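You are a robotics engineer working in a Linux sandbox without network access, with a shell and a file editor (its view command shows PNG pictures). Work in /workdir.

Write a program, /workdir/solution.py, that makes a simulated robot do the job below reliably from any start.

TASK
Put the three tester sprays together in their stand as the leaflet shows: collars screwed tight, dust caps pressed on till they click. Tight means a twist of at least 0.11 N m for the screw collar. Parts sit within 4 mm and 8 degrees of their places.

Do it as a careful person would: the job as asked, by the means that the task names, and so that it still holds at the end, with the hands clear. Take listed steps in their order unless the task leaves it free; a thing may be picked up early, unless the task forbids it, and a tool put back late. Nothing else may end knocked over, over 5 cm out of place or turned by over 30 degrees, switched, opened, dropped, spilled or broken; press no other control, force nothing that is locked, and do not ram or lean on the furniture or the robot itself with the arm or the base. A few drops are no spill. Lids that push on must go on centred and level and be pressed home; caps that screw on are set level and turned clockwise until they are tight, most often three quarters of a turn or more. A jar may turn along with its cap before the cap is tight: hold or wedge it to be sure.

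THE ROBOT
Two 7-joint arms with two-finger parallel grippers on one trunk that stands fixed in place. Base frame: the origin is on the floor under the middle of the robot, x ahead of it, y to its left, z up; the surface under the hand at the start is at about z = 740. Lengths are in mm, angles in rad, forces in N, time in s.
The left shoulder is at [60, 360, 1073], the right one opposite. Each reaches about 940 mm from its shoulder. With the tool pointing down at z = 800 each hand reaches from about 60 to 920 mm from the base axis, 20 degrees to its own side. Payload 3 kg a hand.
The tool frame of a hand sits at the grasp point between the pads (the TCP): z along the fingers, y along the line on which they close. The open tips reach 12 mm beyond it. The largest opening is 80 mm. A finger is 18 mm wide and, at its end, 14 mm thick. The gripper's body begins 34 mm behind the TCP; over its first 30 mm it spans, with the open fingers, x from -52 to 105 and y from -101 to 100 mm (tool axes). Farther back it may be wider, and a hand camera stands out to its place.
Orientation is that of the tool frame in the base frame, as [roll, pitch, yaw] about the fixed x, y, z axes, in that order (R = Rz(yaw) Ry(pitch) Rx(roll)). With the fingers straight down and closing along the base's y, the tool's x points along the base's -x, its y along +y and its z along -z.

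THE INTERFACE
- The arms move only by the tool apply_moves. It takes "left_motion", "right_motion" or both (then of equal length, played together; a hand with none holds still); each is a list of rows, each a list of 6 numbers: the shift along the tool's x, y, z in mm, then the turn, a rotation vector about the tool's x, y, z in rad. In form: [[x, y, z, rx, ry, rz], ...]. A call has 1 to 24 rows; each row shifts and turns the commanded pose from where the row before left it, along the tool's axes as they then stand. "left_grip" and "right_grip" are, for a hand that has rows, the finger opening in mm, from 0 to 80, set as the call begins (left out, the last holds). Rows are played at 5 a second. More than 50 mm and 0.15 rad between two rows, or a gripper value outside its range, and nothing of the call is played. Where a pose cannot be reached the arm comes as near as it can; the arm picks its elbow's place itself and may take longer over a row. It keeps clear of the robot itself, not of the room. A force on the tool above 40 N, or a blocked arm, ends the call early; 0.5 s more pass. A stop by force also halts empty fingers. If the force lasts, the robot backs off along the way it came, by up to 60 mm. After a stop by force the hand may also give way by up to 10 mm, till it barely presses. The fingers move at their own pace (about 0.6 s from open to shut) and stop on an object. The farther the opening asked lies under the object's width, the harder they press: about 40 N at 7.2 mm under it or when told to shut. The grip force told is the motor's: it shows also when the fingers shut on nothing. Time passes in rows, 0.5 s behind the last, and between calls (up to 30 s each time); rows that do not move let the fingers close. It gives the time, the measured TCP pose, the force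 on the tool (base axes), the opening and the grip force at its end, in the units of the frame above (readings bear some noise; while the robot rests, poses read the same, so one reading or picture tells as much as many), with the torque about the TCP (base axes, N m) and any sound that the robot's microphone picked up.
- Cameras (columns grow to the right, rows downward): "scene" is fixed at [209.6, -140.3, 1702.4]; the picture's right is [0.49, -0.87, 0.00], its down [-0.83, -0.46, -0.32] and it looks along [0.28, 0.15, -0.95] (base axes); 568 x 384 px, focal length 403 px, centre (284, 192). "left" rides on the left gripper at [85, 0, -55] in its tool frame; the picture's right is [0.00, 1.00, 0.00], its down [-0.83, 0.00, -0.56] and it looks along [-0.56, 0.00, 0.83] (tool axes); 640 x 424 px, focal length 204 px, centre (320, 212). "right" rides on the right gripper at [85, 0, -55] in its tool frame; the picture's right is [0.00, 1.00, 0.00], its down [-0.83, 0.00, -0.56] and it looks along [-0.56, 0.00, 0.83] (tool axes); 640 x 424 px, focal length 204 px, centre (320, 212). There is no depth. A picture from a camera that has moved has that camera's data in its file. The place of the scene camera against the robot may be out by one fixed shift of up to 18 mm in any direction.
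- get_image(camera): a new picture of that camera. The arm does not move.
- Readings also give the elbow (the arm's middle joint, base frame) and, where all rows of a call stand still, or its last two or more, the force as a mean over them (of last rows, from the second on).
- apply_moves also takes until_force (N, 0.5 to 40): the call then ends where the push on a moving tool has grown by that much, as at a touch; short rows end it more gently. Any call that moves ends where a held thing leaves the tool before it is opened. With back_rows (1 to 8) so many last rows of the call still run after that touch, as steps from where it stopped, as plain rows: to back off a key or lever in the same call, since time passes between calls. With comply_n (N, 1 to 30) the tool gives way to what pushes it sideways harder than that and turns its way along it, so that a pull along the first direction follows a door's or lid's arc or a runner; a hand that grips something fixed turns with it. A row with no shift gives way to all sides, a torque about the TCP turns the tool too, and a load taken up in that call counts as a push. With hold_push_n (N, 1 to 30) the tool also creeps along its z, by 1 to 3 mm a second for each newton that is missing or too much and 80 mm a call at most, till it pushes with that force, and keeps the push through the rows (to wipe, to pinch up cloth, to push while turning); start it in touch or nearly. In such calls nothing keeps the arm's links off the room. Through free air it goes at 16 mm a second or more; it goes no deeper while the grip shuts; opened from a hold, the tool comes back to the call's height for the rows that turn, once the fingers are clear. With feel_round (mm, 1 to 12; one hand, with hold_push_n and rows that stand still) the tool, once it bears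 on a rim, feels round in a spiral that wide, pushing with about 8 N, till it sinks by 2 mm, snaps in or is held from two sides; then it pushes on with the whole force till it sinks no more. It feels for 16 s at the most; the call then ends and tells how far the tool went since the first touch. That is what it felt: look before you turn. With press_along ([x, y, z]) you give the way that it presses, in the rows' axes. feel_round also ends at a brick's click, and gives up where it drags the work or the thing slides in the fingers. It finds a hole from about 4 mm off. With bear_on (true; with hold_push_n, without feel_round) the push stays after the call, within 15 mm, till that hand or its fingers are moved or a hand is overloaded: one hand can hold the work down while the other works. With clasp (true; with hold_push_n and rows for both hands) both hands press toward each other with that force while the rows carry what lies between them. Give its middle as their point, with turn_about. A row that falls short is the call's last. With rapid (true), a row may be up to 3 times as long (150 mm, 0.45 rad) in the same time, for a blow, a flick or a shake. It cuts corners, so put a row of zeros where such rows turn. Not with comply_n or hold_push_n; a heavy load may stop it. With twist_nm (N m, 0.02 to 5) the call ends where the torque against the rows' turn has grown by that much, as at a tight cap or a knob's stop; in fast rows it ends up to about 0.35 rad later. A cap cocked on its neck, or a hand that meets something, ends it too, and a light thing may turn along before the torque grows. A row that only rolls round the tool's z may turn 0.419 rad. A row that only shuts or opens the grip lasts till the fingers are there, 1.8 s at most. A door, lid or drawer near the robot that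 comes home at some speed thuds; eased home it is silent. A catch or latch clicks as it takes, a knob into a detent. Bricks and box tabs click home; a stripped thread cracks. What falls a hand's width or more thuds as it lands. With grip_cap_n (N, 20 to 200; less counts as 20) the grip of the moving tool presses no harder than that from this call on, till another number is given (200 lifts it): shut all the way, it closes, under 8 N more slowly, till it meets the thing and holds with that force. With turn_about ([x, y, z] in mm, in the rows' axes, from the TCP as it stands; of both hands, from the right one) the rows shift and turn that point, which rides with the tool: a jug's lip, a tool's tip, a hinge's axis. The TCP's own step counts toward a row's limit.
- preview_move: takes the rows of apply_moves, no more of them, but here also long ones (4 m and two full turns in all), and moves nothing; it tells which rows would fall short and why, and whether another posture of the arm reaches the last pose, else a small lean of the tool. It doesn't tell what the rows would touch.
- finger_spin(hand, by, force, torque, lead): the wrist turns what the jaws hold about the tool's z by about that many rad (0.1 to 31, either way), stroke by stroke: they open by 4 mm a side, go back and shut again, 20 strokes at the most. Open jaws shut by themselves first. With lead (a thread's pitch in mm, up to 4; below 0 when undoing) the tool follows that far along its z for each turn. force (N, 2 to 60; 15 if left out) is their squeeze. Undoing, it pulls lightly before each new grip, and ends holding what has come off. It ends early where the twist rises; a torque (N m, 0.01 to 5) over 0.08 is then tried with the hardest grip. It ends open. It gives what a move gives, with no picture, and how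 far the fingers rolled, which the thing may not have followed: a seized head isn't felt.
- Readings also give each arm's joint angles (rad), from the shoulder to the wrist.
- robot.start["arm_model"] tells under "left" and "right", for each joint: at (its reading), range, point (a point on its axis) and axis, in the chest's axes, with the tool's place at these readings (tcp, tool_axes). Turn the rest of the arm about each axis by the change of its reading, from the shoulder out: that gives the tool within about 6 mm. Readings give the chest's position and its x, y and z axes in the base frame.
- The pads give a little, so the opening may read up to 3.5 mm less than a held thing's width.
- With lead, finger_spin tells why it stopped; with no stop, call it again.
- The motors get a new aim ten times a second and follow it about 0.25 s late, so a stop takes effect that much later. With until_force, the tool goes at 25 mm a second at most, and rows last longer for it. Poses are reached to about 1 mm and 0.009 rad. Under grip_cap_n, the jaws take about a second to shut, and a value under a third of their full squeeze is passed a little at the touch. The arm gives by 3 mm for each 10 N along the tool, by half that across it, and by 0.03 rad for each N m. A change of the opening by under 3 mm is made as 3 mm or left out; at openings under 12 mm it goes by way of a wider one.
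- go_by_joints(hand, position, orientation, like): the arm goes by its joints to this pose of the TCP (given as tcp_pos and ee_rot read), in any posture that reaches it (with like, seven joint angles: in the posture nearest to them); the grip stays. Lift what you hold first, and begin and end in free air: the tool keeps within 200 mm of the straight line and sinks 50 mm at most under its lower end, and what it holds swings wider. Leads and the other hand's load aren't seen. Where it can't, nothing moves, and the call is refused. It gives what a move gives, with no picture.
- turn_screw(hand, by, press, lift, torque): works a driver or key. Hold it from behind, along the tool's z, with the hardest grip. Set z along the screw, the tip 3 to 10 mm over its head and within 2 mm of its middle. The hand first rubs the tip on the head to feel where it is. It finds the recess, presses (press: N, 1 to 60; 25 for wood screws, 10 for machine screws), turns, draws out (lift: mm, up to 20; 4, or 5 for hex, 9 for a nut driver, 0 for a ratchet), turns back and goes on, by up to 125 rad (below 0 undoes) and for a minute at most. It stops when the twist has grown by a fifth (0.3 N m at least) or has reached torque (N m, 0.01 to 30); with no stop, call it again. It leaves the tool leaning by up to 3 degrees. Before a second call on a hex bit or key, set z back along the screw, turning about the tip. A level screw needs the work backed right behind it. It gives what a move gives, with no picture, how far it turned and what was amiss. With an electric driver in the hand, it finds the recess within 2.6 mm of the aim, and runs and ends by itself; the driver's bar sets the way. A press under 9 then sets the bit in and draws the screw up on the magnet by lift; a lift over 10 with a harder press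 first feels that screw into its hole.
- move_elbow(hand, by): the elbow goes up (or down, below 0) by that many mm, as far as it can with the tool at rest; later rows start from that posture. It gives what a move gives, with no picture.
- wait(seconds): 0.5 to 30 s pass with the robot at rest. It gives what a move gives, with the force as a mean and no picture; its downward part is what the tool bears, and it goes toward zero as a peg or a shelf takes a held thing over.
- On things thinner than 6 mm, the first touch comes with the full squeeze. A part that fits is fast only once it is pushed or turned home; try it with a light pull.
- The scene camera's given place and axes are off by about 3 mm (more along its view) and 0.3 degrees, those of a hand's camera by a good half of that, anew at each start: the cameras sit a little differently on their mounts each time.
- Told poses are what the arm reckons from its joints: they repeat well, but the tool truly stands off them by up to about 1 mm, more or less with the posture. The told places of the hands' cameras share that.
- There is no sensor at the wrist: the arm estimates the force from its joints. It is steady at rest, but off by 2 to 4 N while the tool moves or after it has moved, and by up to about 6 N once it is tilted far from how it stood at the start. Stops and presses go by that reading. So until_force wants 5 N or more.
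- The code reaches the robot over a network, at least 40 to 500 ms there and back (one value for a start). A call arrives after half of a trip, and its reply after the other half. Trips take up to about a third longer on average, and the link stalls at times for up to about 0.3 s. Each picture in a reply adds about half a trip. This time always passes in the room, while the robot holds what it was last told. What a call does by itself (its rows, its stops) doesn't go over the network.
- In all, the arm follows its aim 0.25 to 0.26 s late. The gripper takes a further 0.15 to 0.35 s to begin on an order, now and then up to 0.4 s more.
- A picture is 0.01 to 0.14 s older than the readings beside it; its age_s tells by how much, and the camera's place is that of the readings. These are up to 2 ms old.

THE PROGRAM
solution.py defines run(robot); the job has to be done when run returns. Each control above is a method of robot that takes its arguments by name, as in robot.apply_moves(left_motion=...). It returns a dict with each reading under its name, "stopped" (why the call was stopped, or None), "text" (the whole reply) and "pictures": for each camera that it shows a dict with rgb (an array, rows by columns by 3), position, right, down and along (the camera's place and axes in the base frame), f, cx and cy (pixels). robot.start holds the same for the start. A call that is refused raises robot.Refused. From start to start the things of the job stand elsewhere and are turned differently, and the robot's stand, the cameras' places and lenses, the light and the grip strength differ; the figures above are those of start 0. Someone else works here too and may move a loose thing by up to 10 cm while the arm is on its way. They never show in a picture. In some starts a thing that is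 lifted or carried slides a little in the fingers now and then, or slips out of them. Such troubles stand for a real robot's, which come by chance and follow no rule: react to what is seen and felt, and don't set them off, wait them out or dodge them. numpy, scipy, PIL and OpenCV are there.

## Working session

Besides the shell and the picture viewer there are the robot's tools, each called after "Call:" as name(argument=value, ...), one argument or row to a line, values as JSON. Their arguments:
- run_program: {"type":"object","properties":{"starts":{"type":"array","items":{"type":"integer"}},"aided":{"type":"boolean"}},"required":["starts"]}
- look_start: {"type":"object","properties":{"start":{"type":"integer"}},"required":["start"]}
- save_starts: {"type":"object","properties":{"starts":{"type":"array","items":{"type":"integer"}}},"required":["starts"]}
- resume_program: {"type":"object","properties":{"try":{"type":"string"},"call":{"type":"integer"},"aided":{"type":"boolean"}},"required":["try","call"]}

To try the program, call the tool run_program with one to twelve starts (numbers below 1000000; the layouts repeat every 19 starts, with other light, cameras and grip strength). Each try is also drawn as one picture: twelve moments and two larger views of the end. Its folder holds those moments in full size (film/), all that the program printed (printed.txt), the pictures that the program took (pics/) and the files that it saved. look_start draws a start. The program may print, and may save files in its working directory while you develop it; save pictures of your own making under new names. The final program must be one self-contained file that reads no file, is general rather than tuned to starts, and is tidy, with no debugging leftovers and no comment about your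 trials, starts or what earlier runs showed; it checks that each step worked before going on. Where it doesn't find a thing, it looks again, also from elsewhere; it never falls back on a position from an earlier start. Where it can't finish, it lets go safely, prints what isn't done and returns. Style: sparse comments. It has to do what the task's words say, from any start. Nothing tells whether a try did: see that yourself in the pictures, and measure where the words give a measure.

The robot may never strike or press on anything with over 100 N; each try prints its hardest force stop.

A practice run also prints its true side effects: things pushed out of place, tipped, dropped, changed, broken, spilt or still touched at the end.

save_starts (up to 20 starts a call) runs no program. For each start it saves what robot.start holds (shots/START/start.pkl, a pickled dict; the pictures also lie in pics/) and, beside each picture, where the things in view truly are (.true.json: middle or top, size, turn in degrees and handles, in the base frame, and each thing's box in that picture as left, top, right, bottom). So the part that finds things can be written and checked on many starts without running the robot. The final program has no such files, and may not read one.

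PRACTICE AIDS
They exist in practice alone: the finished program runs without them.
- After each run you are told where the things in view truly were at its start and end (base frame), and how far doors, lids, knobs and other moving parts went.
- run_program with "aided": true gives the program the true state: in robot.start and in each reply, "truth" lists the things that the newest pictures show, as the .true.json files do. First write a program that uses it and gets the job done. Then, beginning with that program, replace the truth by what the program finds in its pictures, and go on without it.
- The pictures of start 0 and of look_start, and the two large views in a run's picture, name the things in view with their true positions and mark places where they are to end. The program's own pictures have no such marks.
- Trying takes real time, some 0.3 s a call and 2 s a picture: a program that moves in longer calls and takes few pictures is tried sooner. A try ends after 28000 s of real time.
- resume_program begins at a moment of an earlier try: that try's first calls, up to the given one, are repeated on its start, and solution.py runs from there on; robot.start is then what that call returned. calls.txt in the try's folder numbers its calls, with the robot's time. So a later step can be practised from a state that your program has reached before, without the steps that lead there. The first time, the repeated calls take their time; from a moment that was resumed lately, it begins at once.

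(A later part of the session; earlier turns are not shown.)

Call:
run_program(
  starts=[94,95,96,97,98,99,100,101,102,103],
)

```text
start 94: the program ran to its end; ended at 685 s after 369 calls; force stops 0; side effects: none; picture: runs/047_start94/film.png
truly, at the start (base frame, mm): tester stand middle [628.0, -12.0, 758.0], turned -87.0 degrees; purple spray bottle middle [496.0, -229.0, 799.0], turned -103.0 degrees; mist pump middle [564.0, 183.0, 823.0], turned -92.0 degrees; green spray bottle middle [681.0, -197.0, 799.0], turned -93.0 degrees; mist pump middle [612.0, 181.0, 823.0], turned -92.0 degrees; orange spray bottle middle [429.0, -160.0, 799.0], turned -81.0 degrees; mist pump middle [660.0, 179.0, 823.0], turned -92.0 degrees; tester sign middle [520.0, 33.0, 767.0], turned -89.0 degrees; screw collar middle [475.0, 224.0, 752.0], turned -106.0 degrees; dust cap middle [420.0, 204.0, 756.0], turned -123.0 degrees; screw collar middle [459.0, -77.0, 752.0], turned -153.0 degrees; dust cap middle [461.0, 100.0, 756.0], turned -113.0 degrees; screw collar middle [419.0, 6.0, 752.0], turned -66.0 degrees; dust cap middle [396.0, 87.0, 756.0], turned 117.0 degrees; pump holder middle [612.0, 181.0, 801.0], turned -92.0 degrees; cistern blocks carton middle [599.0, 315.0, 749.0], turned -90.0 degrees
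truly, at the end (base frame, mm): tester stand middle [629.0, -12.0, 758.0], turned -87.0 degrees; purple spray bottle middle [637.0, 67.0, 809.0], turned -88.0 degrees; green spray bottle middle [642.0, -10.0, 809.0], turned -88.0 degrees; orange spray bottle middle [646.0, -89.0, 809.0], turned -89.0 degrees; tester sign middle [602.0, -14.0, 767.0], turned -87.0 degrees; screw collar middle [646.0, -89.0, 869.0], turned -148.0 degrees; dust cap middle [637.0, 67.0, 889.0], turned -124.0 degrees; screw collar middle [642.0, -10.0, 869.0], turned 170.0 degrees; dust cap middle [646.0, -89.0, 889.0], turned -135.0 degrees; screw collar middle [637.0, 67.0, 869.0], turned -66.0 degrees; dust cap middle [641.0, -11.0, 890.0], turned 120.0 degrees; green mailer front wall middle [425.0, 595.0, 741.0], turned to 0.0 degrees (shut 90.0, open 0.0); green mailer right front ear middle [426.0, 492.0, 741.0], turned to -0.0 degrees (shut 90.0, open 0.0); green mailer middle [509.0, 595.0, 741.0], turned -90.0 degrees; green mailer right outer wall middle [509.0, 482.0, 741.0], turned to -0.0 degrees (shut 90.0, open 0.0); green mailer left outer wall middle [509.0, 709.0, 741.0], turned to -0.0 degrees (shut 90.0, open 0.0)
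truly, parts that move: green mailer front wall turns from 90 (shut) to 0 (open) degrees: 0 at the start, 0 to 0 on the way, 0 at the end; green mailer right front ear turns from 90 (shut) to 0 (open) degrees: -0 at the start, -0 to -0 on the way, -0 at the end; green mailer right outer wall turns from 90 (shut) to 0 (open) degrees: -0 at the start, -0 to -0 on the way, -0 at the end; green mailer left outer wall turns from 90 (shut) to 0 (open) degrees: -0 at the start, -0 to -0 on the way, -0 at the end
All parts are in place.

start 95: the program ran to its end; ended at 734 s after 332 calls; force stops 0; side effects: none; picture: runs/047_start95/film.png
truly, at the start (base frame, mm): tester stand middle [631.0, 16.0, 758.0], turned 87.0 degrees; purple spray bottle middle [341.0, -138.0, 799.0], turned 78.0 degrees; mist pump middle [553.0, 234.0, 823.0], turned -91.0 degrees; green spray bottle middle [376.0, -37.0, 799.0], turned -89.0 degrees; mist pump middle [601.0, 233.0, 823.0], turned -91.0 degrees; orange spray bottle middle [466.0, -210.0, 799.0], turned 98.0 degrees; mist pump middle [649.0, 231.0, 823.0], turned -91.0 degrees; tester sign middle [446.0, 23.0, 767.0], turned -96.0 degrees; screw collar middle [373.0, 123.0, 752.0], turned -48.0 degrees; dust cap middle [506.0, -23.0, 756.0], turned 160.0 degrees; screw collar middle [364.0, 218.0, 752.0], turned 85.0 degrees; dust cap middle [531.0, -132.0, 756.0], turned 21.0 degrees; screw collar middle [471.0, -107.0, 752.0], turned -121.0 degrees; dust cap middle [510.0, 79.0, 756.0], turned 140.0 degrees; pump holder middle [601.0, 233.0, 801.0], turned -91.0 degrees; cistern blocks carton middle [549.0, 315.0, 749.0], turned -90.0 degrees
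truly, at the end (base frame, mm): tester stand middle [630.0, 16.0, 758.0], turned 86.0 degrees; purple spray bottle middle [612.0, -60.0, 809.0], turned 85.0 degrees; green spray bottle middle [617.0, 17.0, 809.0], turned -95.0 degrees; orange spray bottle middle [623.0, 95.0, 809.0], turned 84.0 degrees; tester sign middle [657.0, 14.0, 767.0], turned -94.0 degrees; screw collar middle [612.0, -60.0, 869.0], turned -75.0 degrees; dust cap middle [612.0, -61.0, 890.0], turned 161.0 degrees; screw collar middle [617.0, 17.0, 869.0], turned 51.0 degrees; dust cap middle [623.0, 95.0, 889.0], turned 9.0 degrees; screw collar middle [623.0, 95.0, 869.0], turned -121.0 degrees; dust cap middle [617.0, 17.0, 889.0], turned 131.0 degrees; green mailer front wall middle [375.0, 595.0, 741.0], turned to 0.0 degrees (shut 90.0, open 0.0); green mailer right front ear middle [376.0, 492.0, 741.0], turned to -0.0 degrees (shut 90.0, open 0.0); green mailer left front ear middle [376.0, 698.0, 741.0], turned to -0.0 degrees (shut 90.0, open 0.0); green mailer middle [459.0, 595.0, 741.0], turned -90.0 degrees; green mailer right outer wall middle [459.0, 482.0, 741.0], turned to -0.0 degrees (shut 90.0, open 0.0)
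truly, parts that move: green mailer front wall turns from 90 (shut) to 0 (open) degrees: 0 at the start, 0 to 0 on the way, 0 at the end; green mailer right front ear turns from 90 (shut) to 0 (open) degrees: -0 at the start, -0 to -0 on the way, -0 at the end; green mailer left front ear turns from 90 (shut) to 0 (open) degrees: -0 at the start, -0 to -0 on the way, -0 at the end; green mailer right outer wall turns from 90 (shut) to 0 (open) degrees: -0 at the start, -0 to -0 on the way, -0 at the end
All parts are in place.

start 96: the program ran to its end; ended at 805 s after 406 calls; force stops 0; side effects: none; picture: runs/047_start96/film.png
truly, at the start (base frame, mm): tester stand middle [717.0, -25.0, 758.0], turned -94.0 degrees; purple spray bottle middle [836.0, -93.0, 799.0], turned -75.0 degrees; mist pump middle [682.0, 160.0, 823.0], turned -100.0 degrees; green spray bottle middle [572.0, -198.0, 799.0], turned 100.0 degrees; mist pump middle [729.0, 152.0, 823.0], turned -100.0 degrees; orange spray bottle middle [540.0, -20.0, 799.0], turned -94.0 degrees; mist pump middle [777.0, 143.0, 823.0], turned -100.0 degrees; tester sign middle [606.0, -21.0, 767.0], turned -100.0 degrees; screw collar middle [482.0, -61.0, 752.0], turned -28.0 degrees; dust cap middle [513.0, -178.0, 756.0], turned 93.0 degrees; screw collar middle [638.0, -207.0, 752.0], turned 179.0 degrees; dust cap middle [753.0, -273.0, 756.0], turned -93.0 degrees; screw collar middle [493.0, 198.0, 752.0], turned -16.0 degrees; dust cap middle [517.0, 100.0, 756.0], turned 98.0 degrees; laundry bar carton middle [559.0, 265.0, 749.0], turned -90.0 degrees; pump holder middle [729.0, 152.0, 801.0], turned -100.0 degrees
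truly, at the end (base frame, mm): tester stand middle [718.0, -25.0, 758.0], turned -94.0 degrees; purple spray bottle middle [735.0, 52.0, 809.0], turned -94.0 degrees; green spray bottle middle [731.0, -25.0, 809.0], turned 86.0 degrees; mist pump middle [730.0, -26.0, 829.0], turned -94.0 degrees; orange spray bottle middle [725.0, -103.0, 809.0], turned -95.0 degrees; mist pump middle [725.0, -103.0, 829.0], turned -92.0 degrees; tester sign middle [690.0, -24.0, 767.0], turned -94.0 degrees; screw collar middle [735.0, 52.0, 869.0], turned -53.0 degrees; dust cap middle [731.0, -25.0, 889.0], turned 103.0 degrees; screw collar middle [731.0, -25.0, 869.0], turned -174.0 degrees; dust cap middle [725.0, -103.0, 889.0], turned -87.0 degrees; screw collar middle [725.0, -103.0, 869.0], turned -20.0 degrees; dust cap middle [735.0, 52.0, 889.0], turned 104.0 degrees; green mailer front wall middle [525.0, 545.0, 741.0], turned to 0.0 degrees (shut 90.0, open 0.0); green mailer left front ear middle [526.0, 648.0, 741.0], turned to -0.0 degrees (shut 90.0, open 0.0); green mailer right front ear middle [526.0, 442.0, 741.0], turned to -0.0 degrees (shut 90.0, open 0.0)
truly, parts that move: green mailer front wall turns from 90 (shut) to 0 (open) degrees: 0 at the start, 0 to 0 on the way, 0 at the end; green mailer left front ear turns from 90 (shut) to 0 (open) degrees: -0 at the start, -0 to -0 on the way, -0 at the end; green mailer right front ear turns from 90 (shut) to 0 (open) degrees: -0 at the start, -0 to -0 on the way, -0 at the end; green mailer right inner wall turns from 90 (shut) to 0 (open) degrees: 0 at the start, 0 to 0 on the way, 0 at the end
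All parts are in place.

start 97: the program ran to its end; ended at 969 s after 412 calls; force stops 0; side effects: none; picture: runs/047_start97/film.png
truly, at the start (base frame, mm): tester stand middle [655.0, -72.0, 758.0], turned -92.0 degrees; purple spray bottle middle [731.0, -237.0, 799.0], turned -109.0 degrees; mist pump middle [672.0, 103.0, 823.0], turned -91.0 degrees; green spray bottle middle [758.0, 23.0, 799.0], turned 175.0 degrees; mist pump middle [720.0, 102.0, 823.0], turned -91.0 degrees; orange spray bottle middle [440.0, -182.0, 799.0], turned -79.0 degrees; mist pump middle [768.0, 101.0, 823.0], turned -91.0 degrees; tester sign middle [522.0, -18.0, 767.0], turned -92.0 degrees; screw collar middle [584.0, 174.0, 752.0], turned -54.0 degrees; dust cap middle [546.0, -240.0, 756.0], turned 117.0 degrees; screw collar middle [460.0, 53.0, 752.0], turned -29.0 degrees; dust cap middle [769.0, -153.0, 756.0], turned -42.0 degrees; screw collar middle [767.0, 174.0, 752.0], turned 116.0 degrees; dust cap middle [483.0, -255.0, 756.0], turned -153.0 degrees; cistern blocks carton middle [649.0, 265.0, 749.0], turned -90.0 degrees; pump holder middle [720.0, 102.0, 801.0], turned -91.0 degrees
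truly, at the end (base frame, mm): tester stand middle [657.0, -72.0, 758.0], turned -91.0 degrees; purple spray bottle middle [672.0, 6.0, 809.0], turned -91.0 degrees; mist pump middle [669.0, -73.0, 829.0], turned -94.0 degrees; green spray bottle middle [669.0, -72.0, 809.0], turned 89.0 degrees; mist pump middle [672.0, 6.0, 829.0], turned -93.0 degrees; orange spray bottle middle [667.0, -150.0, 809.0], turned -93.0 degrees; mist pump middle [668.0, -150.0, 829.0], turned -91.0 degrees; tester sign middle [629.0, -72.0, 767.0], turned -91.0 degrees; screw collar middle [672.0, 6.0, 869.0], turned -95.0 degrees; dust cap middle [669.0, -72.0, 889.0], turned 131.0 degrees; screw collar middle [669.0, -72.0, 869.0], turned -46.0 degrees; dust cap middle [667.0, -150.0, 889.0], turned -54.0 degrees; screw collar middle [667.0, -150.0, 869.0], turned -142.0 degrees; dust cap middle [672.0, 6.0, 889.0], turned -140.0 degrees; green mailer front wall middle [475.0, 545.0, 741.0], turned to 0.0 degrees (shut 90.0, open 0.0); green mailer right front ear middle [476.0, 442.0, 741.0], turned to -0.0 degrees (shut 90.0, open 0.0)
truly, parts that move: green mailer front wall turns from 90 (shut) to 0 (open) degrees: 0 at the start, 0 to 0 on the way, 0 at the end; green mailer left front ear turns from 90 (shut) to 0 (open) degrees: -0 at the start, -0 to -0 on the way, -0 at the end; green mailer right front ear turns from 90 (shut) to 0 (open) degrees: -0 at the start, -0 to -0 on the way, -0 at the end
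All parts are in place.

start 98: the program ran to its end; ended at 528 s after 244 calls; force stops 0; side effects: none; picture: runs/047_start98/film.png
truly, at the start (base frame, mm): tester stand middle [702.0, 2.0, 758.0], turned -93.0 degrees; purple spray bottle middle [655.0, -160.0, 799.0], turned 27.0 degrees; mist pump middle [695.0, 193.0, 823.0], turned -75.0 degrees; green spray bottle middle [765.0, -160.0, 799.0], turned 164.0 degrees; mist pump middle [742.0, 205.0, 823.0], turned -75.0 degrees; orange spray bottle middle [804.0, 30.0, 799.0], turned -99.0 degrees; mist pump middle [788.0, 217.0, 823.0], turned -75.0 degrees; tester sign middle [571.0, -36.0, 767.0], turned -112.0 degrees; screw collar middle [507.0, 224.0, 752.0], turned 91.0 degrees; dust cap middle [496.0, -175.0, 756.0], turned -49.0 degrees; screw collar middle [473.0, -84.0, 752.0], turned 171.0 degrees; dust cap middle [554.0, 208.0, 756.0], turned 14.0 degrees; screw collar middle [574.0, 121.0, 752.0], turned -92.0 degrees; dust cap middle [588.0, -217.0, 756.0], turned 80.0 degrees; pump holder middle [742.0, 205.0, 801.0], turned -75.0 degrees; cistern blocks carton middle [699.0, 315.0, 749.0], turned -90.0 degrees
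truly, at the end (base frame, mm): tester stand middle [702.0, 2.0, 758.0], turned -93.0 degrees; purple spray bottle middle [720.0, 79.0, 809.0], turned 85.0 degrees; mist pump middle [637.0, 64.0, 748.0], turned 147.0 degrees; green spray bottle middle [715.0, 1.0, 809.0], turned -94.0 degrees; mist pump middle [721.0, 78.0, 829.0], turned -93.0 degrees; orange spray bottle middle [711.0, -76.0, 809.0], turned -93.0 degrees; mist pump middle [715.0, 2.0, 829.0], turned -93.0 degrees; tester sign middle [571.0, -36.0, 767.0], turned -112.0 degrees; screw collar middle [507.0, 224.0, 752.0], turned 91.0 degrees; dust cap middle [496.0, -175.0, 756.0], turned -49.0 degrees; screw collar middle [473.0, -84.0, 752.0], turned 171.0 degrees; dust cap middle [554.0, 208.0, 756.0], turned 14.0 degrees; screw collar middle [574.0, 121.0, 752.0], turned -92.0 degrees; dust cap middle [588.0, -217.0, 756.0], turned 80.0 degrees; green mailer front wall middle [525.0, 595.0, 741.0], turned to 0.0 degrees (shut 90.0, open 0.0); green mailer right front ear middle [526.0, 492.0, 741.0], turned to -0.0 degrees (shut 90.0, open 0.0)
truly, parts that move: green mailer front wall turns from 90 (shut) to 0 (open) degrees: 0 at the start, 0 to 0 on the way, 0 at the end; green mailer right front ear turns from 90 (shut) to 0 (open) degrees: -0 at the start, -0 to -0 on the way, -0 at the end; green mailer right inner wall turns from 90 (shut) to 0 (open) degrees: 0 at the start, 0 to 0 on the way, 0 at the end; green mailer left front ear turns from 90 (shut) to 0 (open) degrees: -0 at the start, -0 to -0 on the way, -0 at the end
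Trouble: the orange did not reach its place.
Trouble: the left arm was stopped: stopped in row 8 (left hand): the held thing left the tool; the commanded pose is now the measured one.
Trouble: no way to take the pump to its place.
Trouble: no way to take the pump to its place.
Trouble: no way to take the pump to its place.
Trouble: no way to take the pump to its place.
Trouble: no way to take the pump to its place.
Not done: 1 x sign, 3 x cap, 3 x collar, 1 x pump

start 99: the program ran to its end; ended at 731 s after 419 calls; force stops 0; side effects: none; picture: runs/047_start99/film.png
truly, at the start (base frame, mm): tester stand middle [682.0, -91.0, 758.0], turned -105.0 degrees; purple spray bottle middle [441.0, -273.0, 799.0], turned -49.0 degrees; mist pump middle [629.0, 189.0, 823.0], turned -93.0 degrees; green spray bottle middle [750.0, -293.0, 799.0], turned -131.0 degrees; mist pump middle [677.0, 187.0, 823.0], turned -93.0 degrees; orange spray bottle middle [512.0, -240.0, 799.0], turned 71.0 degrees; mist pump middle [725.0, 185.0, 823.0], turned -93.0 degrees; tester sign middle [536.0, -34.0, 767.0], turned -113.0 degrees; screw collar middle [463.0, 154.0, 752.0], turned -146.0 degrees; dust cap middle [582.0, -256.0, 756.0], turned -147.0 degrees; screw collar middle [589.0, 102.0, 752.0], turned 63.0 degrees; dust cap middle [638.0, -257.0, 756.0], turned -23.0 degrees; screw collar middle [423.0, 22.0, 752.0], turned 155.0 degrees; dust cap middle [447.0, -124.0, 756.0], turned -42.0 degrees; pump holder middle [677.0, 187.0, 801.0], turned -93.0 degrees; cistern blocks carton middle [649.0, 265.0, 749.0], turned -90.0 degrees
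truly, at the end (base frame, mm): tester stand middle [682.0, -92.0, 758.0], turned -105.0 degrees; purple spray bottle middle [715.0, -19.0, 809.0], turned 74.0 degrees; mist pump middle [715.0, -19.0, 829.0], turned -105.0 degrees; green spray bottle middle [695.0, -95.0, 809.0], turned -104.0 degrees; mist pump middle [695.0, -94.0, 829.0], turned -104.0 degrees; orange spray bottle middle [675.0, -170.0, 809.0], turned 78.0 degrees; mist pump middle [675.0, -170.0, 829.0], turned -102.0 degrees; tester sign middle [656.0, -85.0, 767.0], turned -105.0 degrees; screw collar middle [715.0, -19.0, 869.0], turned 179.0 degrees; dust cap middle [695.0, -95.0, 889.0], turned -132.0 degrees; screw collar middle [695.0, -95.0, 869.0], turned 28.0 degrees; dust cap middle [676.0, -170.0, 890.0], turned -35.0 degrees; screw collar middle [675.0, -170.0, 869.0], turned 155.0 degrees; dust cap middle [715.0, -18.0, 890.0], turned -47.0 degrees; green mailer front wall middle [475.0, 545.0, 741.0], turned to 0.0 degrees (shut 90.0, open 0.0); green mailer left front ear middle [476.0, 648.0, 741.0], turned to -0.0 degrees (shut 90.0, open 0.0)
truly, parts that move: green mailer front wall turns from 90 (shut) to 0 (open) degrees: 0 at the start, 0 to 0 on the way, 0 at the end; green mailer left front ear turns from 90 (shut) to 0 (open) degrees: -0 at the start, -0 to -0 on the way, -0 at the end
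All parts are in place.

start 100: the program ran to its end; ended at 919 s after 418 calls; force stops 0; side effects: none; picture: runs/047_start100/film.png
truly, at the start (base frame, mm): tester stand middle [554.0, -8.0, 758.0], turned -84.0 degrees; purple spray bottle middle [554.0, -224.0, 799.0], turned 30.0 degrees; mist pump middle [555.0, 213.0, 823.0], turned -83.0 degrees; green spray bottle middle [685.0, -35.0, 799.0], turned 93.0 degrees; mist pump middle [602.0, 219.0, 823.0], turned -83.0 degrees; orange spray bottle middle [673.0, 60.0, 799.0], turned 90.0 degrees; mist pump middle [650.0, 224.0, 823.0], turned -83.0 degrees; tester sign middle [442.0, 38.0, 767.0], turned -78.0 degrees; screw collar middle [419.0, 163.0, 752.0], turned -63.0 degrees; dust cap middle [642.0, 127.0, 756.0], turned 2.0 degrees; screw collar middle [357.0, 186.0, 752.0], turned 167.0 degrees; dust cap middle [646.0, -162.0, 756.0], turned 106.0 degrees; screw collar middle [421.0, -164.0, 752.0], turned 141.0 degrees; dust cap middle [345.0, -27.0, 756.0], turned 8.0 degrees; pump holder middle [602.0, 219.0, 801.0], turned -83.0 degrees; cistern blocks carton middle [549.0, 315.0, 749.0], turned -90.0 degrees
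truly, at the end (base frame, mm): tester stand middle [555.0, -8.0, 758.0], turned -84.0 degrees; purple spray bottle middle [559.0, 71.0, 809.0], turned 95.0 degrees; green spray bottle middle [567.0, -7.0, 809.0], turned 96.0 degrees; orange spray bottle middle [576.0, -84.0, 809.0], turned 96.0 degrees; tester sign middle [528.0, -12.0, 767.0], turned -84.0 degrees; screw collar middle [576.0, -84.0, 869.0], turned -27.0 degrees; dust cap middle [576.0, -84.0, 889.0], turned -9.0 degrees; screw collar middle [559.0, 71.0, 869.0], turned 115.0 degrees; dust cap middle [567.0, -7.0, 889.0], turned 86.0 degrees; screw collar middle [567.0, -7.0, 869.0], turned 142.0 degrees; dust cap middle [559.0, 71.0, 889.0], turned 20.0 degrees; green mailer front wall middle [375.0, 595.0, 741.0], turned to 0.0 degrees (shut 90.0, open 0.0); green mailer right front ear middle [376.0, 492.0, 741.0], turned to -0.0 degrees (shut 90.0, open 0.0); green mailer middle [459.0, 595.0, 741.0], turned -90.0 degrees; green mailer right outer wall middle [459.0, 482.0, 741.0], turned to -0.0 degrees (shut 90.0, open 0.0); green mailer left outer wall middle [459.0, 709.0, 741.0], turned to -0.0 degrees (shut 90.0, open 0.0)
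truly, parts that move: green mailer front wall turns from 90 (shut) to 0 (open) degrees: 0 at the start, 0 to 0 on the way, 0 at the end; green mailer right front ear turns from 90 (shut) to 0 (open) degrees: -0 at the start, -0 to -0 on the way, -0 at the end; green mailer right inner wall turns from 90 (shut) to 0 (open) degrees: 0 at the start, 0 to 0 on the way, 0 at the end; green mailer right outer wall turns from 90 (shut) to 0 (open) degrees: -0 at the start, -0 to -0 on the way, -0 at the end; green mailer left outer wall turns from 90 (shut) to 0 (open) degrees: -0 at the start, -0 to -0 on the way, -0 at the end
Trouble: the right arm was stopped: stopped in row 1 (right hand): the held thing left the tool; the commanded pose is now the measured one.
All parts are in place.

start 101: the program ran to its end; ended at 731 s after 364 calls; force stops 0; side effects: none; picture: runs/047_start101/film.png
truly, at the start (base frame, mm): tester stand middle [602.0, 124.0, 758.0], turned -88.0 degrees; purple spray bottle middle [408.0, 38.0, 799.0], turned 51.0 degrees; mist pump middle [510.0, 316.0, 823.0], turned -93.0 degrees; green spray bottle middle [642.0, -64.0, 799.0], turned -157.0 degrees; mist pump middle [558.0, 313.0, 823.0], turned -93.0 degrees; orange spray bottle middle [472.0, -36.0, 799.0], turned 150.0 degrees; mist pump middle [606.0, 310.0, 823.0], turned -93.0 degrees; tester sign middle [481.0, 106.0, 767.0], turned -89.0 degrees; screw collar middle [783.0, 314.0, 752.0], turned 20.0 degrees; dust cap middle [425.0, 293.0, 756.0], turned 150.0 degrees; screw collar middle [420.0, -103.0, 752.0], turned 35.0 degrees; dust cap middle [409.0, 211.0, 756.0], turned 131.0 degrees; screw collar middle [511.0, -120.0, 752.0],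 turned 38.0 degrees; dust cap middle [731.0, 154.0, 756.0], turned 162.0 degrees; pump holder middle [558.0, 313.0, 801.0], turned -93.0 degrees; laundry bar carton middle [459.0, 415.0, 749.0], turned -90.0 degrees
truly, at the end (base frame, mm): tester stand middle [602.0, 124.0, 758.0], turned -88.0 degrees; purple spray bottle middle [612.0, 202.0, 809.0], turned 91.0 degrees; green spray bottle middle [615.0, 125.0, 809.0], turned -90.0 degrees; orange spray bottle middle [617.0, 47.0, 809.0], turned 93.0 degrees; tester sign middle [574.0, 123.0, 767.0], turned -88.0 degrees; screw collar middle [617.0, 47.0, 869.0], turned 2.0 degrees; dust cap middle [617.0, 47.0, 889.0], turned 78.0 degrees; screw collar middle [615.0, 125.0, 869.0], turned 26.0 degrees; dust cap middle [615.0, 125.0, 889.0], turned 124.0 degrees; screw collar middle [612.0, 202.0, 869.0], turned 34.0 degrees; dust cap middle [612.0, 202.0, 890.0], turned 154.0 degrees; green mailer right front ear middle [426.0, 592.0, 741.0], turned to -0.0 degrees (shut 90.0, open 0.0); green mailer front wall middle [425.0, 695.0, 741.0], turned to 0.0 degrees (shut 90.0, open 0.0); green mailer right outer wall middle [510.0, 581.0, 741.0], turned to -0.0 degrees (shut 90.0, open 0.0); green mailer right wall top middle [510.0, 547.0, 741.0], turned to 0.0 degrees (shut 90.0, open 0.0); green mailer right inner wall middle [510.0, 514.0, 741.0], turned to 0.0 degrees (shut 90.0, open 0.0)
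truly, parts that move: green mailer right front ear turns from 90 (shut) to 0 (open) degrees: -0 at the start, -0 to -0 on the way, -0 at the end; green mailer front wall turns from 90 (shut) to 0 (open) degrees: 0 at the start, 0 to 0 on the way, 0 at the end; green mailer right outer wall turns from 90 (shut) to 0 (open) degrees: -0 at the start, -0 to -0 on the way, -0 at the end; green mailer right wall top turns from 90 (shut) to 0 (open) degrees: 0 at the start, 0 to 0 on the way, 0 at the end; green mailer right inner wall turns from 90 (shut) to 0 (open) degrees: 0 at the start, 0 to 0 on the way, 0 at the end
All parts are in place.

start 102: the program ran to its end; ended at 763 s after 372 calls; force stops 0; side effects: none; picture: runs/047_start102/film.png
truly, at the start (base frame, mm): tester stand middle [669.0, 115.0, 758.0], turned -88.0 degrees; purple spray bottle middle [553.0, -92.0, 799.0], turned -74.0 degrees; mist pump middle [624.0, 290.0, 823.0], turned -88.0 degrees; green spray bottle middle [855.0, -108.0, 799.0], turned 44.0 degrees; mist pump middle [672.0, 292.0, 823.0], turned -88.0 degrees; orange spray bottle middle [697.0, -68.0, 799.0], turned 40.0 degrees; mist pump middle [720.0, 294.0, 823.0], turned -88.0 degrees; tester sign middle [555.0, 111.0, 767.0], turned -95.0 degrees; screw collar middle [560.0, 284.0, 752.0], turned 87.0 degrees; dust cap middle [508.0, 292.0, 756.0], turned 179.0 degrees; screw collar middle [448.0, 74.0, 752.0], turned 3.0 degrees; dust cap middle [470.0, -18.0, 756.0], turned 6.0 degrees; screw collar middle [787.0, 153.0, 752.0], turned 176.0 degrees; dust cap middle [454.0, -121.0, 756.0], turned -127.0 degrees; pump holder middle [672.0, 292.0, 801.0], turned -88.0 degrees; laundry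 bar carton middle [509.0, 415.0, 749.0], turned -90.0 degrees
truly, at the end (base frame, mm): tester stand middle [670.0, 115.0, 758.0], turned -87.0 degrees; purple spray bottle middle [679.0, 193.0, 809.0], turned 91.0 degrees; green spray bottle middle [683.0, 115.0, 809.0], turned 91.0 degrees; orange spray bottle middle [686.0, 38.0, 809.0], turned 90.0 degrees; mist pump middle [685.0, 37.0, 829.0], turned -88.0 degrees; tester sign middle [642.0, 114.0, 767.0], turned -87.0 degrees; screw collar middle [683.0, 115.0, 869.0], turned -7.0 degrees; dust cap middle [679.0, 193.0, 889.0], turned 171.0 degrees; screw collar middle [686.0, 38.0, 869.0], turned -16.0 degrees; dust cap middle [686.0, 38.0, 889.0], turned 11.0 degrees; screw collar middle [679.0, 193.0, 869.0], turned 147.0 degrees; dust cap middle [683.0, 115.0, 889.0], turned -103.0 degrees; green mailer right front ear middle [476.0, 592.0, 741.0], turned to -0.0 degrees (shut 90.0, open 0.0); green mailer front wall middle [475.0, 695.0, 741.0], turned to 0.0 degrees (shut 90.0, open 0.0); green mailer right outer wall middle [559.0, 582.0, 741.0], turned to -0.0 degrees (shut 90.0, open 0.0); green mailer right wall top middle [559.0, 548.0, 741.0], turned to 0.0 degrees (shut 90.0, open 0.0)
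truly, parts that move: green mailer right front ear turns from 90 (shut) to 0 (open) degrees: -0 at the start, -0 to -0 on the way, -0 at the end; green mailer front wall turns from 90 (shut) to 0 (open) degrees: 0 at the start, 0 to 0 on the way, 0 at the end; green mailer right outer wall turns from 90 (shut) to 0 (open) degrees: -0 at the start, -0 to -0 on the way, -0 at the end; green mailer right wall top turns from 90 (shut) to 0 (open) degrees: 0 at the start, 0 to 0 on the way, 0 at the end
All parts are in place.

start 103: the program ran to its end; ended at 725 s after 344 calls; force stops 0; side effects: none; picture: runs/047_start103/film.png
truly, at the start (base frame, mm): tester stand middle [662.0, -88.0, 758.0], turned -90.0 degrees; purple spray bottle middle [648.0, -250.0, 799.0], turned -13.0 degrees; mist pump middle [655.0, 99.0, 823.0], turned -87.0 degrees; green spray bottle middle [727.0, -263.0, 799.0], turned -140.0 degrees; mist pump middle [703.0, 102.0, 823.0], turned -87.0 degrees; orange spray bottle middle [494.0, -272.0, 799.0], turned -108.0 degrees; mist pump middle [751.0, 104.0, 823.0], turned -87.0 degrees; tester sign middle [548.0, -70.0, 767.0], turned -114.0 degrees; screw collar middle [478.0, 117.0, 752.0], turned -161.0 degrees; dust cap middle [466.0, -129.0, 756.0], turned 131.0 degrees; screw collar middle [563.0, -217.0, 752.0], turned 22.0 degrees; dust cap middle [804.0, -292.0, 756.0], turned 11.0 degrees; screw collar middle [562.0, 142.0, 752.0], turned 30.0 degrees; dust cap middle [436.0, -196.0, 756.0], turned -90.0 degrees; cistern blocks carton middle [649.0, 215.0, 749.0], turned -90.0 degrees; pump holder middle [703.0, 102.0, 801.0], turned -87.0 degrees
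truly, at the end (base frame, mm): tester stand middle [662.0, -88.0, 758.0], turned -90.0 degrees; purple spray bottle middle [675.0, -10.0, 809.0], turned 89.0 degrees; mist pump middle [675.0, -9.0, 829.0], turned -95.0 degrees; green spray bottle middle [674.0, -87.0, 809.0], turned -90.0 degrees; mist pump middle [675.0, -87.0, 829.0], turned -90.0 degrees; orange spray bottle middle [676.0, -166.0, 809.0], turned -90.0 degrees; mist pump middle [676.0, -166.0, 829.0], turned -90.0 degrees; tester sign middle [634.0, -88.0, 767.0], turned -90.0 degrees; screw collar middle [675.0, -10.0, 869.0], turned 179.0 degrees; dust cap middle [675.0, -10.0, 890.0], turned 132.0 degrees; screw collar middle [676.0, -166.0, 869.0], turned 40.0 degrees; dust cap middle [676.0, -166.0, 889.0], turned -53.0 degrees; screw collar middle [674.0, -87.0, 869.0], turned 7.0 degrees; dust cap middle [674.0, -87.0, 889.0], turned -93.0 degrees; green mailer front wall middle [475.0, 495.0, 741.0], turned to 0.0 degrees (shut 90.0, open 0.0); green mailer left outer wall middle [559.0, 609.0, 741.0], turned to -0.0 degrees (shut 90.0, open 0.0)
truly, parts that move: green mailer left front ear turns from 90 (shut) to 0 (open) degrees: -0 at the start, -0 to -0 on the way, -0 at the end; green mailer front wall turns from 90 (shut) to 0 (open) degrees: 0 at the start, 0 to 0 on the way, 0 at the end; green mailer right inner wall turns from 90 (shut) to 0 (open) degrees: 0 at the start, 0 to 0 on the way, 0 at the end; green mailer left outer wall turns from 90 (shut) to 0 (open) degrees: -0 at the start, -0 to -0 on the way, -0 at the end; green mailer right front ear turns from 90 (shut) to 0 (open) degrees: -0 at the start, -0 to -0 on the way, -0 at the end; green mailer right outer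 wall turns from 90 (shut) to 0 (open) degrees: -0 at the start, -0 to -0 on the way, -0 at the end
All parts are in place.
```

```bash
cd /workdir && cmp solution.py bak/solution047.py && echo same && ls runs/047_start98 runs/047_start98/pics | head -60 && cat runs/047_start98/printed.txt && wc -l src/*.py
```

```text
same
runs/047_start98:
calls.txt
film
film.png
pics
printed.txt
solution.py

runs/047_start98/pics:
000_left.json
000_left.png
000_right.json
000_right.png
000_scene.json
000_scene.png
004_right.json
004_right.png
006_right.json
006_right.png
009_right.json
009_right.png
013_left.json
013_left.png
015_left.json
015_left.png
018_left.json
018_left.png
021_left.json
021_left.png
023_left.json
023_left.png
030_left.json
030_left.png
032_left.json
032_left.png
058_left.json
058_left.png
061_left.json
061_left.png
063_left.json
063_left.png
067_right.json
067_right.png
070_right.json
070_right.png
072_right.json
072_right.png
076_left.json
076_left.png
079_left.json
079_left.png
083_right.json
083_right.png
085_right.json
085_right.png
091_right.json
091_right.png
094_right.json
094_right.png
101_right.json
Trouble: the orange did not reach its place.
Trouble: the left arm was stopped: stopped in row 8 (left hand): the held thing left the tool; the commanded pose is now the measured one.
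Trouble: no way to take the pump to its place.
Trouble: no way to take the pump to its place.
Trouble: no way to take the pump to its place.
Trouble: no way to take the pump to its place.
Trouble: no way to take the pump to its place.
Not done: 1 x sign, 3 x cap, 3 x collar, 1 x pump
   175 src/a_geometry.py
   235 src/b_vision.py
   201 src/c_search.py
   216 src/d_arm.py
   429 src/e_plan.py
   677 src/f_job.py
   128 src/z_dev.py
  2061 total
```

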